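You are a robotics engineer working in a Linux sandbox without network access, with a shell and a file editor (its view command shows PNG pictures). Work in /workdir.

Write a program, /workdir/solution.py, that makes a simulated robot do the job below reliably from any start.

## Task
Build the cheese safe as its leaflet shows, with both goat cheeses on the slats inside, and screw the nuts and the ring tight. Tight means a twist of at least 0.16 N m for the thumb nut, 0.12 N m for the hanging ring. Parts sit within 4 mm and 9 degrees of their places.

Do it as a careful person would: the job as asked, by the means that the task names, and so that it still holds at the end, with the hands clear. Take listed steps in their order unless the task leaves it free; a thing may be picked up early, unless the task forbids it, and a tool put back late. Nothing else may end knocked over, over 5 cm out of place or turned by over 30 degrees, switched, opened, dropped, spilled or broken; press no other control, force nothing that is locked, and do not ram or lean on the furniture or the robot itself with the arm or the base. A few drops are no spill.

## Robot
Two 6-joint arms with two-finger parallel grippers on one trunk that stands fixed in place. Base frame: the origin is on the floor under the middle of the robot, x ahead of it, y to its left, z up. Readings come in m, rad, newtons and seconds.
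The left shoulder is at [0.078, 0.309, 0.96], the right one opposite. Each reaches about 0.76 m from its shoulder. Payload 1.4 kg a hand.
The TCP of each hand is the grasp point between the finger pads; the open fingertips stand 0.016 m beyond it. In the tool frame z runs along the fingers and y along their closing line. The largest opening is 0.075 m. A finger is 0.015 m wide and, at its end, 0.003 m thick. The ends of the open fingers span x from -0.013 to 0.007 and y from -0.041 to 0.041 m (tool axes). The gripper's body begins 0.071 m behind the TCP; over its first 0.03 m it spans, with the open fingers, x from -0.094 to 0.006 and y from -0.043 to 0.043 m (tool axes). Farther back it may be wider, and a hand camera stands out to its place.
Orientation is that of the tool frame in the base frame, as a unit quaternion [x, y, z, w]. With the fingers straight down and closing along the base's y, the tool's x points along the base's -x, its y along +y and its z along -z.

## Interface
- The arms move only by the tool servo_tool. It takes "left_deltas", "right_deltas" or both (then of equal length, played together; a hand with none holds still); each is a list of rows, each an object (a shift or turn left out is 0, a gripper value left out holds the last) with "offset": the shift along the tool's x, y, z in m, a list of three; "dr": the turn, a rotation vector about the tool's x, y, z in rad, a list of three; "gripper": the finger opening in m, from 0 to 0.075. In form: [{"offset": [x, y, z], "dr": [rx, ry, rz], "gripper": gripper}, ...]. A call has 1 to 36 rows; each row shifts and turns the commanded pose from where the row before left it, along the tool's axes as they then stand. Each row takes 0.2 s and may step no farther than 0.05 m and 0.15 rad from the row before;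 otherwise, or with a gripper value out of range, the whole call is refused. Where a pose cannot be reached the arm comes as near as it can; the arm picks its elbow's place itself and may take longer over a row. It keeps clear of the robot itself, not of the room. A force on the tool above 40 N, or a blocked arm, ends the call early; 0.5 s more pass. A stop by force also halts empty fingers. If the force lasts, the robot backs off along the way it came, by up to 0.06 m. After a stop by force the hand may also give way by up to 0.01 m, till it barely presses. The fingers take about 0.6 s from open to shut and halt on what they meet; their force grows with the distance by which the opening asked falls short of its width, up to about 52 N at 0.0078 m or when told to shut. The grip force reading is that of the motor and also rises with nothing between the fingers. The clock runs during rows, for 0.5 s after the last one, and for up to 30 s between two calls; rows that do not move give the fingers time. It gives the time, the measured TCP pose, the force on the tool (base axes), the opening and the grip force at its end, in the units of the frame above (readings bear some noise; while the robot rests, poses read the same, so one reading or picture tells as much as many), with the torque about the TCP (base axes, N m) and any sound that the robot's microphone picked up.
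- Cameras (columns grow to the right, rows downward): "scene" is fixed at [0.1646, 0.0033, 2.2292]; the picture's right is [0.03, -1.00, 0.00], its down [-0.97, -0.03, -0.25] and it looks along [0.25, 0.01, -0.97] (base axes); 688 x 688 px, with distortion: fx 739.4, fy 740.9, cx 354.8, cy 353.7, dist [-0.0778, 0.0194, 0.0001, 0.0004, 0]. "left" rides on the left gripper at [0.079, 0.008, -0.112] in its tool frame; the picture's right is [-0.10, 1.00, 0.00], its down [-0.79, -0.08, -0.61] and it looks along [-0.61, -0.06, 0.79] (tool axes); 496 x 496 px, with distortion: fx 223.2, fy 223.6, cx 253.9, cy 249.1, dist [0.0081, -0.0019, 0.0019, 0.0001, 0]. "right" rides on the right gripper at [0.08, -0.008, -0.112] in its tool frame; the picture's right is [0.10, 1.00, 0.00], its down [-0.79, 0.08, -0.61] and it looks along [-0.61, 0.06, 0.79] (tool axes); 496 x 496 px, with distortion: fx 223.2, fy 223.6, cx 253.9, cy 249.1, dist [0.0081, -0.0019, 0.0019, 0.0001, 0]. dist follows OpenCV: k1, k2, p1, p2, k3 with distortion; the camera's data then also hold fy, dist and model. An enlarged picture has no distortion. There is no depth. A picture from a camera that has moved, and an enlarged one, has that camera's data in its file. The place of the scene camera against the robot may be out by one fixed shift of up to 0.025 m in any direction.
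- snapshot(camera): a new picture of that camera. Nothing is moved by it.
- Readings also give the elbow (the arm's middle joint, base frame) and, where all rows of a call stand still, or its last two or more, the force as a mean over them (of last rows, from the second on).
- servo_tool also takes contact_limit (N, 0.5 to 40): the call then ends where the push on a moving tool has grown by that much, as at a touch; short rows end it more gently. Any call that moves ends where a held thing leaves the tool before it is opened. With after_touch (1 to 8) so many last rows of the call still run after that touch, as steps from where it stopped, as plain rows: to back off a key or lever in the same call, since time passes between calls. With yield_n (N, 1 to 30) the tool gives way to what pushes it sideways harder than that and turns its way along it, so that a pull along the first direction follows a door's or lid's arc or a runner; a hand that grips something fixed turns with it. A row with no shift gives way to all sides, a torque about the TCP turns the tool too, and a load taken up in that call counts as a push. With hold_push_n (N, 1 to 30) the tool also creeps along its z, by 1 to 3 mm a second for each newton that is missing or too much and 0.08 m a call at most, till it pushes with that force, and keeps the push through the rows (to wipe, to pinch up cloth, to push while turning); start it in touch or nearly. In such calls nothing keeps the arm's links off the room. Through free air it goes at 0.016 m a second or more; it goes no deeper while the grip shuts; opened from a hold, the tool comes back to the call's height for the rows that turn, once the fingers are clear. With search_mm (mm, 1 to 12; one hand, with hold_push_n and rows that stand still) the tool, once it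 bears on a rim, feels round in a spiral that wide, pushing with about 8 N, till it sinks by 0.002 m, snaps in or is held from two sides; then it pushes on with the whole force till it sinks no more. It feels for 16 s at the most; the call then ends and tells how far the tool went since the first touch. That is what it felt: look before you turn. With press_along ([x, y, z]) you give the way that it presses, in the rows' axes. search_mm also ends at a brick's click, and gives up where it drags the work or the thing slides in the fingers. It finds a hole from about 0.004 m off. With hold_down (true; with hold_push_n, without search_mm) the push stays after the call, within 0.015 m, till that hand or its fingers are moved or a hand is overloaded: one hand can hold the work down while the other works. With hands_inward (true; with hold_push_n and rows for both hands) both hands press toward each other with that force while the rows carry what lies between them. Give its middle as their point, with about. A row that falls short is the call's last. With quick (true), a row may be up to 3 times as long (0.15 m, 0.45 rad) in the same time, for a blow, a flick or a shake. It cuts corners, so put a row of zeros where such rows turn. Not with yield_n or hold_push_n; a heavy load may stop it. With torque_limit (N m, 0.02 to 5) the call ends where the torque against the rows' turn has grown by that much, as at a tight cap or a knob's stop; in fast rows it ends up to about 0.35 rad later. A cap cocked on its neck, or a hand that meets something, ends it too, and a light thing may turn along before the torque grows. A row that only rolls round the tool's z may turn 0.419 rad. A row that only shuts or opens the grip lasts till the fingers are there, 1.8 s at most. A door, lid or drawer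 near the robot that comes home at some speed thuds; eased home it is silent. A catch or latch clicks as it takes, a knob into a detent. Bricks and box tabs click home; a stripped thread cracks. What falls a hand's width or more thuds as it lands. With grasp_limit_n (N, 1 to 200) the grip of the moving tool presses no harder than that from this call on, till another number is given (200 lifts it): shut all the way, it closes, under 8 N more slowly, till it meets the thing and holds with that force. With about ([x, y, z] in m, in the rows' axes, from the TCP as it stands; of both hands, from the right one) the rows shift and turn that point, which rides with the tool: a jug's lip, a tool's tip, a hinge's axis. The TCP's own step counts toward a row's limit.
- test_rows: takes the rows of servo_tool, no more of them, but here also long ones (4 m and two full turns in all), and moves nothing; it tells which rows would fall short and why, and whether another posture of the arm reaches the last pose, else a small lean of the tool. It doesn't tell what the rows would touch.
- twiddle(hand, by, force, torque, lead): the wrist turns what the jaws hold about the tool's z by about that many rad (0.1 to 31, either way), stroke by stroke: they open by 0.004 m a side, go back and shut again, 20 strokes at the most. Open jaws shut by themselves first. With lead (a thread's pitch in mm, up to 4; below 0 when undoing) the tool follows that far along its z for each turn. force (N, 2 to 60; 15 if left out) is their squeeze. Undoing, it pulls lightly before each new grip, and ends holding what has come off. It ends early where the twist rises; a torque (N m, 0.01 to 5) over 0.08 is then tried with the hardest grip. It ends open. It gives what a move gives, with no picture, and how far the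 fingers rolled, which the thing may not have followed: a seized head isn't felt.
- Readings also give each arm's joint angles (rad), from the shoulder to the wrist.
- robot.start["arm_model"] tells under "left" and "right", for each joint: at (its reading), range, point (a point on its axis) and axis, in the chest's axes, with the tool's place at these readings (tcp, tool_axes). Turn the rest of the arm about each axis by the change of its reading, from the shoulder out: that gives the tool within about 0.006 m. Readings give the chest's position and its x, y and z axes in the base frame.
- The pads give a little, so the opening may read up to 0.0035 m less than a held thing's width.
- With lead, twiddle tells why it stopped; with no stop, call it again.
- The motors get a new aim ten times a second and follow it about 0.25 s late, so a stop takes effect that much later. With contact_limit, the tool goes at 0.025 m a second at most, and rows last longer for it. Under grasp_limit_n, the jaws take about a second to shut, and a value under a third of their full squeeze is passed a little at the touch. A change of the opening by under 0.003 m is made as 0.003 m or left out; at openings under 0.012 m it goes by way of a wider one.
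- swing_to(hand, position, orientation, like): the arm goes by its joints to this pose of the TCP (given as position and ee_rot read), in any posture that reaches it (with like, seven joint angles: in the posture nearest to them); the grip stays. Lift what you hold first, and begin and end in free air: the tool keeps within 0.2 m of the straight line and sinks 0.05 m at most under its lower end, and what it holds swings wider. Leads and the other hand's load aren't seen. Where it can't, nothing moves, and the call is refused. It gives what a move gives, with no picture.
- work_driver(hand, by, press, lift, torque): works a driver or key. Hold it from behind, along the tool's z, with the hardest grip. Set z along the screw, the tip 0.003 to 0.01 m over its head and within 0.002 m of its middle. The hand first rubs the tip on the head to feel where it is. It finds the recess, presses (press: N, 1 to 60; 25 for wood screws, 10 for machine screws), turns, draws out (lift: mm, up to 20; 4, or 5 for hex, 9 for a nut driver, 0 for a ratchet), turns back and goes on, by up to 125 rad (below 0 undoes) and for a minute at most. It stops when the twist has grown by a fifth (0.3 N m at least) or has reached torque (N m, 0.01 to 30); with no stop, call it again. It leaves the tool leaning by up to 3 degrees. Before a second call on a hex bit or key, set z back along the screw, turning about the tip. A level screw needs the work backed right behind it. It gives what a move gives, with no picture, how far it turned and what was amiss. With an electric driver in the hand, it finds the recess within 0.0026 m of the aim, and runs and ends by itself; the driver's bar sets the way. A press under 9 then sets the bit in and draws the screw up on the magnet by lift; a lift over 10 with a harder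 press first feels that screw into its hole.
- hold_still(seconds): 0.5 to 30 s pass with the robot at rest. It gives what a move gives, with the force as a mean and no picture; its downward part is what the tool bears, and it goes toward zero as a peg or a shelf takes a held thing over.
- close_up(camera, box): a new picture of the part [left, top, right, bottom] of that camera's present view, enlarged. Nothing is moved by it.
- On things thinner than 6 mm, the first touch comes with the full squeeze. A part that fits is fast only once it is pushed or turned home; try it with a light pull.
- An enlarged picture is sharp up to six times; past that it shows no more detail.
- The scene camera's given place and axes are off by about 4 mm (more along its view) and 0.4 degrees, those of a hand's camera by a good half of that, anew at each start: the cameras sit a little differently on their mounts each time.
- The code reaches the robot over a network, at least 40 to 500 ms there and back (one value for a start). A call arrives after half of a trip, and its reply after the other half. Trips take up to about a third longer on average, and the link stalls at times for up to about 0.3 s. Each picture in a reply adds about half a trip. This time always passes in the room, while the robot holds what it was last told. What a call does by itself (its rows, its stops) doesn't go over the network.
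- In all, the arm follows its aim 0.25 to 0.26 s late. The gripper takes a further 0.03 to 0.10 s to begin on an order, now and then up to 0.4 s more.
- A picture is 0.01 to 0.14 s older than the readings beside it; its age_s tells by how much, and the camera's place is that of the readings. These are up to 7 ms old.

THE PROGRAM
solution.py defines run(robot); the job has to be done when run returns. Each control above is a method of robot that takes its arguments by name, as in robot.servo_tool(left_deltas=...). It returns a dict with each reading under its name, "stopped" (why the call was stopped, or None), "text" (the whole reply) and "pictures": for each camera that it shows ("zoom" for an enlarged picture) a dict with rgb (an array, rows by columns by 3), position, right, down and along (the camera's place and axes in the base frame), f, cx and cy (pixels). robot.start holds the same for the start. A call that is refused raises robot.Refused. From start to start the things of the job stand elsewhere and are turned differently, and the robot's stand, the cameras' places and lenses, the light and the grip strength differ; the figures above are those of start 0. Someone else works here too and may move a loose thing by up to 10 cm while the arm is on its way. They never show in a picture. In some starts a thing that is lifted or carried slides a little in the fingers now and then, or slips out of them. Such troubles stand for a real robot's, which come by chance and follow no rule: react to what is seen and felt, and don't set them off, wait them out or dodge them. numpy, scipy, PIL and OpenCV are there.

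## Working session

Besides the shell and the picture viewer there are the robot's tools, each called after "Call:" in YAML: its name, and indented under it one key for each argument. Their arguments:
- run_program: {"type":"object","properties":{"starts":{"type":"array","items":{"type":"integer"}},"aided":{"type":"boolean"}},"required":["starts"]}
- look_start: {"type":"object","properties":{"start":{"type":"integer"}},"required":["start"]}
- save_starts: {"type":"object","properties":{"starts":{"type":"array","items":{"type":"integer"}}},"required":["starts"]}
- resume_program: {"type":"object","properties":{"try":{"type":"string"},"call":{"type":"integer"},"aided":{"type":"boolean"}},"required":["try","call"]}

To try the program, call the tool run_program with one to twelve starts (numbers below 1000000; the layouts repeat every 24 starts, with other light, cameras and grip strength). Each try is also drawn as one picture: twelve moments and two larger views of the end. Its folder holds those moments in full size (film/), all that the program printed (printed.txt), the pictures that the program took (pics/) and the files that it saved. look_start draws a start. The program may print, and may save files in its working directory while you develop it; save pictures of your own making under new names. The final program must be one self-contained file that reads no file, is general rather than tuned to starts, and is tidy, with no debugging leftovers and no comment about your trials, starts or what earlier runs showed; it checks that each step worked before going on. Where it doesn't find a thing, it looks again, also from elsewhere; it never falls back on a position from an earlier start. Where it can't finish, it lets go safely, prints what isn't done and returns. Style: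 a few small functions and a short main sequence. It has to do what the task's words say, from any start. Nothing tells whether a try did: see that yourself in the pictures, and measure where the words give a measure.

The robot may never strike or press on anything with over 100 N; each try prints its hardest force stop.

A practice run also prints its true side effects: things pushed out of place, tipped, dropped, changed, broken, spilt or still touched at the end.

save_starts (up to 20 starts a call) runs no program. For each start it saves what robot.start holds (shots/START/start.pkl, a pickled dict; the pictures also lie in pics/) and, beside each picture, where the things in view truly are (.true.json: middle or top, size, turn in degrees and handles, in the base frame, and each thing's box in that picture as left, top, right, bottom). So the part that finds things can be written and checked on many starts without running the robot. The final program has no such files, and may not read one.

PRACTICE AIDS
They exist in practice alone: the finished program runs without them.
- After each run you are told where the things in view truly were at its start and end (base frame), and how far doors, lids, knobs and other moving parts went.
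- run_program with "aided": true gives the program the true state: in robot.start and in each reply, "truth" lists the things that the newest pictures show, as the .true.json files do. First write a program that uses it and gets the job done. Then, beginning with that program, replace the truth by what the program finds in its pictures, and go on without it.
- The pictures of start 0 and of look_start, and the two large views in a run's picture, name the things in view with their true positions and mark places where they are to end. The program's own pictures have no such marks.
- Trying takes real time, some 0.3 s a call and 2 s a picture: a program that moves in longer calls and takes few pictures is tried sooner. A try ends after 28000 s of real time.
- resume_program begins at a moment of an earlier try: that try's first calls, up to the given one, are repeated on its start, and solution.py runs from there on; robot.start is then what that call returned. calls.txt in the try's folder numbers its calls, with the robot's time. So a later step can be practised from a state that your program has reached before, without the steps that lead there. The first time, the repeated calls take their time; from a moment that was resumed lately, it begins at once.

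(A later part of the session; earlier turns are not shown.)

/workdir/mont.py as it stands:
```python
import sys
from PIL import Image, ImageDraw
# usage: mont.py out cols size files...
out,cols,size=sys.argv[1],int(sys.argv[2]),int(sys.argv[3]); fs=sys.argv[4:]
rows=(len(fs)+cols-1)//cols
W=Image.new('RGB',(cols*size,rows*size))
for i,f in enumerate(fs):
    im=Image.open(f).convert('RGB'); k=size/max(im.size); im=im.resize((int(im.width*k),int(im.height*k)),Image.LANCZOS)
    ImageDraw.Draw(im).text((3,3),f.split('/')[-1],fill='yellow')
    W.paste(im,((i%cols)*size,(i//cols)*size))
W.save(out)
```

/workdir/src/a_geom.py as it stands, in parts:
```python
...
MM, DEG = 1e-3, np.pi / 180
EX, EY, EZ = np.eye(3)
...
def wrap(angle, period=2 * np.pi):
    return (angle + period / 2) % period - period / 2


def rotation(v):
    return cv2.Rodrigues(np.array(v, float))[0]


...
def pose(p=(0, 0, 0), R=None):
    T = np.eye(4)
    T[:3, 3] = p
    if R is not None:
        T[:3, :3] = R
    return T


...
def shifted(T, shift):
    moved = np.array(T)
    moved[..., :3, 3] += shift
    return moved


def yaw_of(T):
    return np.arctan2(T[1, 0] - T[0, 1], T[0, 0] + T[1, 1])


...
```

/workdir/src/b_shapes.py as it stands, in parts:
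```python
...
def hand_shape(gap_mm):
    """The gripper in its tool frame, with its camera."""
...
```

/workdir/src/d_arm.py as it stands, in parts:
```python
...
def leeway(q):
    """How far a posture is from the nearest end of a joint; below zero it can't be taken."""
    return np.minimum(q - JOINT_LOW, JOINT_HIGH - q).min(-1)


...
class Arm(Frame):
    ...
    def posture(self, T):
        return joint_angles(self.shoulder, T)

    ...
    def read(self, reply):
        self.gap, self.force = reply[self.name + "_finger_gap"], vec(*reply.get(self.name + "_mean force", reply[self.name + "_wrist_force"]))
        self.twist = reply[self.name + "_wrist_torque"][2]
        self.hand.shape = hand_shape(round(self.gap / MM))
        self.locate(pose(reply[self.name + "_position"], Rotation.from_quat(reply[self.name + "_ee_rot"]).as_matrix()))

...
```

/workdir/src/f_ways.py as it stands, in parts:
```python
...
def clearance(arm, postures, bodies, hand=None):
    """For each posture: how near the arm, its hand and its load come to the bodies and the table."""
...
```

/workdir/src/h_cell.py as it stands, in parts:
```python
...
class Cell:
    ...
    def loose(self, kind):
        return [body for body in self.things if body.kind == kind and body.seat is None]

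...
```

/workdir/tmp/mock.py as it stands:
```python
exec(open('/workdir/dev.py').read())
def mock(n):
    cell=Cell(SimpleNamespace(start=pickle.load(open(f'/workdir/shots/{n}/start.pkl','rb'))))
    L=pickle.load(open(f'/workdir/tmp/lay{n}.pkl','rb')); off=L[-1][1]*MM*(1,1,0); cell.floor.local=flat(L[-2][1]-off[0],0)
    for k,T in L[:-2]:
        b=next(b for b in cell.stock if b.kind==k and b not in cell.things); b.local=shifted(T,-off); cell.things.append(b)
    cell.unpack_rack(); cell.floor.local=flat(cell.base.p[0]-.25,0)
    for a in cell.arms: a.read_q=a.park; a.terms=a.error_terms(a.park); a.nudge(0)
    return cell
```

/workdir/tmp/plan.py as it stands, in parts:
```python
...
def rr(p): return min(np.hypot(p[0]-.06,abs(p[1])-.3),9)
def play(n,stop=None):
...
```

```bash
cd /workdir; python3 mont.py tmp/a.png 4 496 tmp/lay0.png tmp/lay7.png tmp/lay17.png tmp/lay9.png tmp/lay21.png tmp/lay23.png tmp/lay1.png tmp/lay12.png; python3 - <<'P'
import json
for n in (0,7,17,21,23,1):
    T=json.load(open(f'/workdir/shots/{n}/pics/000_scene.true.json'))['things']
    print(n,[(t['name'].split()[-1],t['centre'][:2],t['yaw']) for t in T if t['name'].split()[-1] in (('post','panel') if n!=23 else ('slat','nut'))])
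P
```

```text
0 [('post', [0.51, -0.37], -33.0), ('panel', [0.67, -0.245], 0.0), ('post', [0.504, -0.221], 21.0), ('panel', [0.67, -0.295], 0.0), ('post', [0.792, -0.421], -42.0), ('panel', [0.67, -0.345], 0.0), ('post', [0.525, -0.469], -130.0), ('panel', [0.67, -0.395], 0.0)]
7 [('post', [0.434, -0.206], 81.0), ('panel', [0.62, -0.345], 0.0), ('post', [0.4, -0.268], 101.0), ('panel', [0.62, -0.395], 0.0), ('post', [0.374, -0.521], -94.0), ('panel', [0.62, -0.445], 0.0), ('post', [0.693, -0.555], 158.0), ('panel', [0.62, -0.495], 0.0)]
17 [('post', [0.509, -0.215], -161.0), ('panel', [0.62, -0.245], 0.0), ('post', [0.723, -0.38], 100.0), ('panel', [0.62, -0.295], 0.0), ('post', [0.45, -0.259], -70.0), ('panel', [0.62, -0.345], 0.0), ('post', [0.407, -0.346], -147.0), ('panel', [0.62, -0.395], 0.0)]
21 [('post', [0.423, -0.309], 40.0), ('panel', [0.62, -0.245], 0.0), ('post', [0.746, -0.073], 98.0), ('panel', [0.62, -0.295], 0.0), ('post', [0.722, -0.136], -130.0), ('panel', [0.62, -0.345], 0.0), ('post', [0.373, -0.177], 74.0), ('panel', [0.62, -0.395], 0.0)]
23 [('slat', [0.233, 0.267], 31.0), ('slat', [0.252, 0.13], -97.0), ('slat', [0.28, -0.073], -101.0), ('slat', [0.309, 0.038], 12.0), ('nut', [0.172, -0.053], 49.0)]
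1 [('post', [0.619, -0.576], -76.0), ('panel', [0.47, -0.395], 0.0), ('post', [0.308, -0.425], 13.0), ('panel', [0.47, -0.445], 0.0), ('post', [0.199, -0.325], -126.0), ('panel', [0.47, -0.495], 0.0), ('post', [0.298, -0.529], 117.0), ('panel', [0.47, -0.545], 0.0)]
```

View /workdir/tmp/a.png

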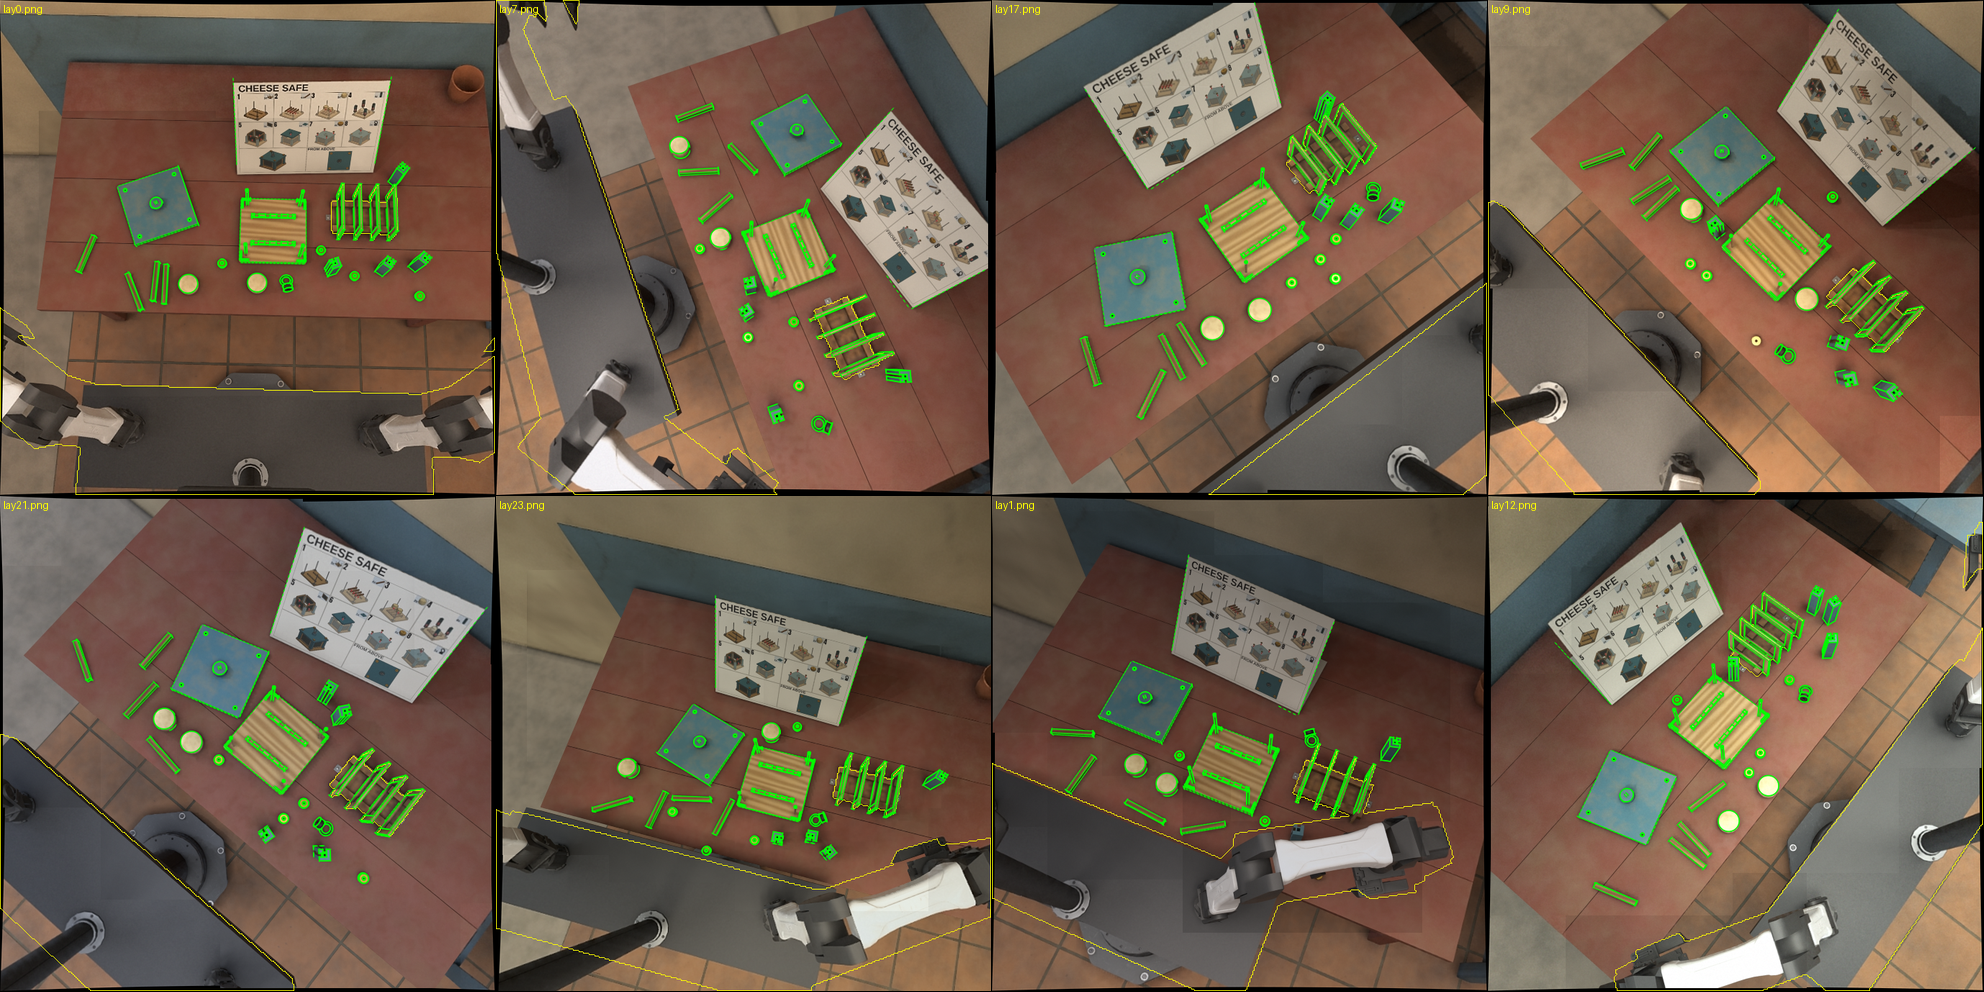

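```bash
cd /workdir; export OMP_NUM_THREADS=1 OPENBLAS_NUM_THREADS=1; cat > tmp/t13.py <<'P'
exec(open('/workdir/tmp/plan.py').read().split("if __name__")[0])
def brute(cell,part,zs,depths,width,slants,label):
    rows=[];tools=[]
    for z,d,yaw,sl,p in itertools.product(zs,depths,range(0,360,10),slants,range(0,96,5)):
        R=rotation(yaw*DEG*EZ)@rotation(sl*DEG*EX)@rotation((180-p)*DEG*EY)
        tools.append(pose(part.p+z*MM*EZ,R)@pose(-d*MM*EZ)); rows.append((z,d,yaw,sl,p))
    tools=np.array(tools); rows=np.array(rows)
    for arm in cell.arms:
        q=arm.posture(tools); lw=leeway(q); ok=(lw>0.03)&(leeway(arm.posture(shifted(tools,0.01*EZ)))>0.0)
        if not ok.any(): continue
        c=clearance(arm,q[ok],[b for b in cell.things if b is not part]+[cell.chest],hand_shape(width))
        r=rows[ok]; mis=wrap(r[:,2]*DEG-yaw_of(part.T),np.pi/2)/DEG
        good=c>1.5*MM
        print(label,arm.name,'reach',ok.sum(),'clear',good.sum(),'best c %.1f'%(c.max()*1e3))
        for i in sorted(np.flatnonzero(good),key=lambda i:abs(r[i,3])*1.5+abs(mis[i])*0.5+r[i,1]-min(c[i],.008)*3000)[:4]: print('    z,d,yaw,slant,pitch',r[i],'mis %.0f c %.1f lw %.2f'%(mis[i],c[i]*1e3,lw[ok][i]))
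for n in (0,7,17,21):
    cell=play(n,'slat')
    for part in sorted(cell.loose('post'),key=lambda b:-rr(b.p))[:1+(n==21)]:
        brute(cell,part,(80,88,94,98),(9,14),46,(-30,-15,0,15,30),f'{n} post {part.p[:2]}')
cell=play(23,'slat')
part=min(cell.loose('nut'),key=lambda b:b.p[0]); brute(cell,part,(9,11,13),(11,14),34,(-15,0,15),f'23 nut {part.p[:2]}')
for n in (9,12):
    cell=play(n,'slat'); part=max(cell.loose('nut'),key=lambda b:rr(b.p)); brute(cell,part,(9,11,13),(11,14),34,(-15,0,15),f'{n} nut {part.p[:2]}')
P
python3 tmp/t13.py; python3 - <<'P'
import pickle
s=pickle.load(open('/workdir/shots/0/start.pkl','rb')); print({k:v for k,v in s['arm_model']['right'].items()} if isinstance(s['arm_model']['right'],dict) else s['arm_model']['right'])
P
```

```text
0 post [ 0.7957 -0.4207] right reach 1331 clear 3 best c 3.2
    z,d,yaw,slant,pitch [98  9  0  0 70] mis 42 c 3.2 lw 0.08
    z,d,yaw,slant,pitch [94  9  0  0 70] mis 42 c 2.3 lw 0.08
    z,d,yaw,slant,pitch [ 98  14   0 -15  65] mis 42 c 1.6 lw 0.03
7 post [ 0.6926 -0.5563] right reach 3925 clear 756 best c 30.0
    z,d,yaw,slant,pitch [ 88   9 350   0  50] mis 12 c 9.8 lw 0.11
    z,d,yaw,slant,pitch [ 94   9 350   0  50] mis 12 c 9.8 lw 0.10
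    z,d,yaw,slant,pitch [ 94   9 350   0  55] mis 12 c 9.8 lw 0.38
    z,d,yaw,slant,pitch [ 94   9 350   0  60] mis 12 c 8.7 lw 0.55
17 post [ 0.7215 -0.3816] right reach 4610 clear 288 best c 13.3
    z,d,yaw,slant,pitch [98  9 20  0 50] mis 10 c 7.7 lw 0.11
    z,d,yaw,slant,pitch [98  9 20  0 55] mis 10 c 7.5 lw 0.37
    z,d,yaw,slant,pitch [98  9 20  0 60] mis 10 c 7.3 lw 0.54
    z,d,yaw,slant,pitch [98  9 20  0 65] mis 10 c 7.2 lw 0.67
21 post [ 0.7458 -0.0738] right reach 2291 clear 220 best c 20.4
    z,d,yaw,slant,pitch [98  9  0  0 65] mis -8 c 8.4 lw 0.16
    z,d,yaw,slant,pitch [98  9 20  0 60] mis 12 c 8.7 lw 0.05
    z,d,yaw,slant,pitch [98 14 10  0 60] mis 2 c 7.9 lw 0.10
    z,d,yaw,slant,pitch [98 14  0  0 65] mis -8 c 9.8 lw 0.23
21 post [ 0.7216 -0.1367] right reach 4008 clear 1341 best c 25.3
    z,d,yaw,slant,pitch [ 80   9 340   0  60] mis 20 c 12.0 lw 0.24
    z,d,yaw,slant,pitch [ 88   9 340   0  60] mis 20 c 17.8 lw 0.23
    z,d,yaw,slant,pitch [ 94   9 340   0  60] mis 20 c 18.7 lw 0.22
    z,d,yaw,slant,pitch [ 98   9 340   0  60] mis 20 c 19.3 lw 0.21
23 nut [ 0.1719 -0.0521] left reach 5138 clear 0 best c -3.8
23 nut [ 0.1719 -0.0521] right reach 3646 clear 0 best c -4.2
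9 nut [ 0.7724 -0.1105] right reach 516 clear 0 best c -36.6
12 nut [0.7015 0.075 ] left reach 1637 clear 0 best c 1.3
12 nut [0.7015 0.075 ] right reach 387 clear 0 best c -46.7
{'at': [-0.6929, 0.06318, 0.0, 1.82806, 1.24372, 1.5783, -0.68906], 'range': [[-2.58309, 3.01942], [-1.53589, 2.05949], [0.0, 0.0], [0.03491, 3.05433], [-1.53589, 1.53589], [0.03491, 3.10669], [-2.05949, 2.05949]], 'point': [[0.06, -0.3, -0.0409], [0.0754, -0.3128, 0.0], [0.0754, -0.3128, 0.0], [0.0882, -0.3234, 0.2635], [0.2817, -0.484, 0.2432], [0.3124, -0.5096, 0.1695], [0.282, -0.4847, 0.1339]], 'axis': [[0.0, 0.0, 1.0], [0.6388, 0.7694, 0.0], [0.0, 0.0, 0.0], [0.6388, 0.7694, 0.0], [0.6388, 0.7694, 0.0], [-0.7693, 0.6388, -0.0065], [0.0003, -0.0099, -1.0]], 'slides': [False, False, False, False, False, False, False], 'tcp': [0.2381, -0.4858, 0.0029], 'tool_axes': [[-1.0, 0.0039, -0.0003], [0.0039, 0.9999, -0.0099], [0.0003, -0.0099, -1.0]]}
```

```bash
cd /workdir; ls; wc -l src/*.py; cat build.sh
```

```text
__pycache__
build.sh
dbg.sh
dev.py
devhead.py
e1.py
e2.py
e3.py
e4.py
e5.py
e6.py
ed.py
explib.py
kin.py
m1.py
m2.py
m3.py
m4.py
m5.py
m6.py
mk.sh
mont.py
pics
runs
rv.py
shots
solution.py
src
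start0
tmp
tools.py
tw.sh
xlib.py
  204 src/a_geom.py
  263 src/b_shapes.py
  310 src/c_vision.py
  131 src/d_arm.py
  134 src/e_find.py
  113 src/f_ways.py
  134 src/g_grips.py
  155 src/h_cell.py
   65 src/i_survey.py
  198 src/j_carry.py
   71 src/k_base.py
  109 src/l_screw.py
   34 src/y_job.py
    6 src/z_main.py
 1927 total
#!/bin/bash
# build.sh devmain.py  -> development solution.py
cd /workdir; cat src/[a-y]_*.py devhead.py "$@" > solution.py; python3 -m py_compile solution.py && echo built
```

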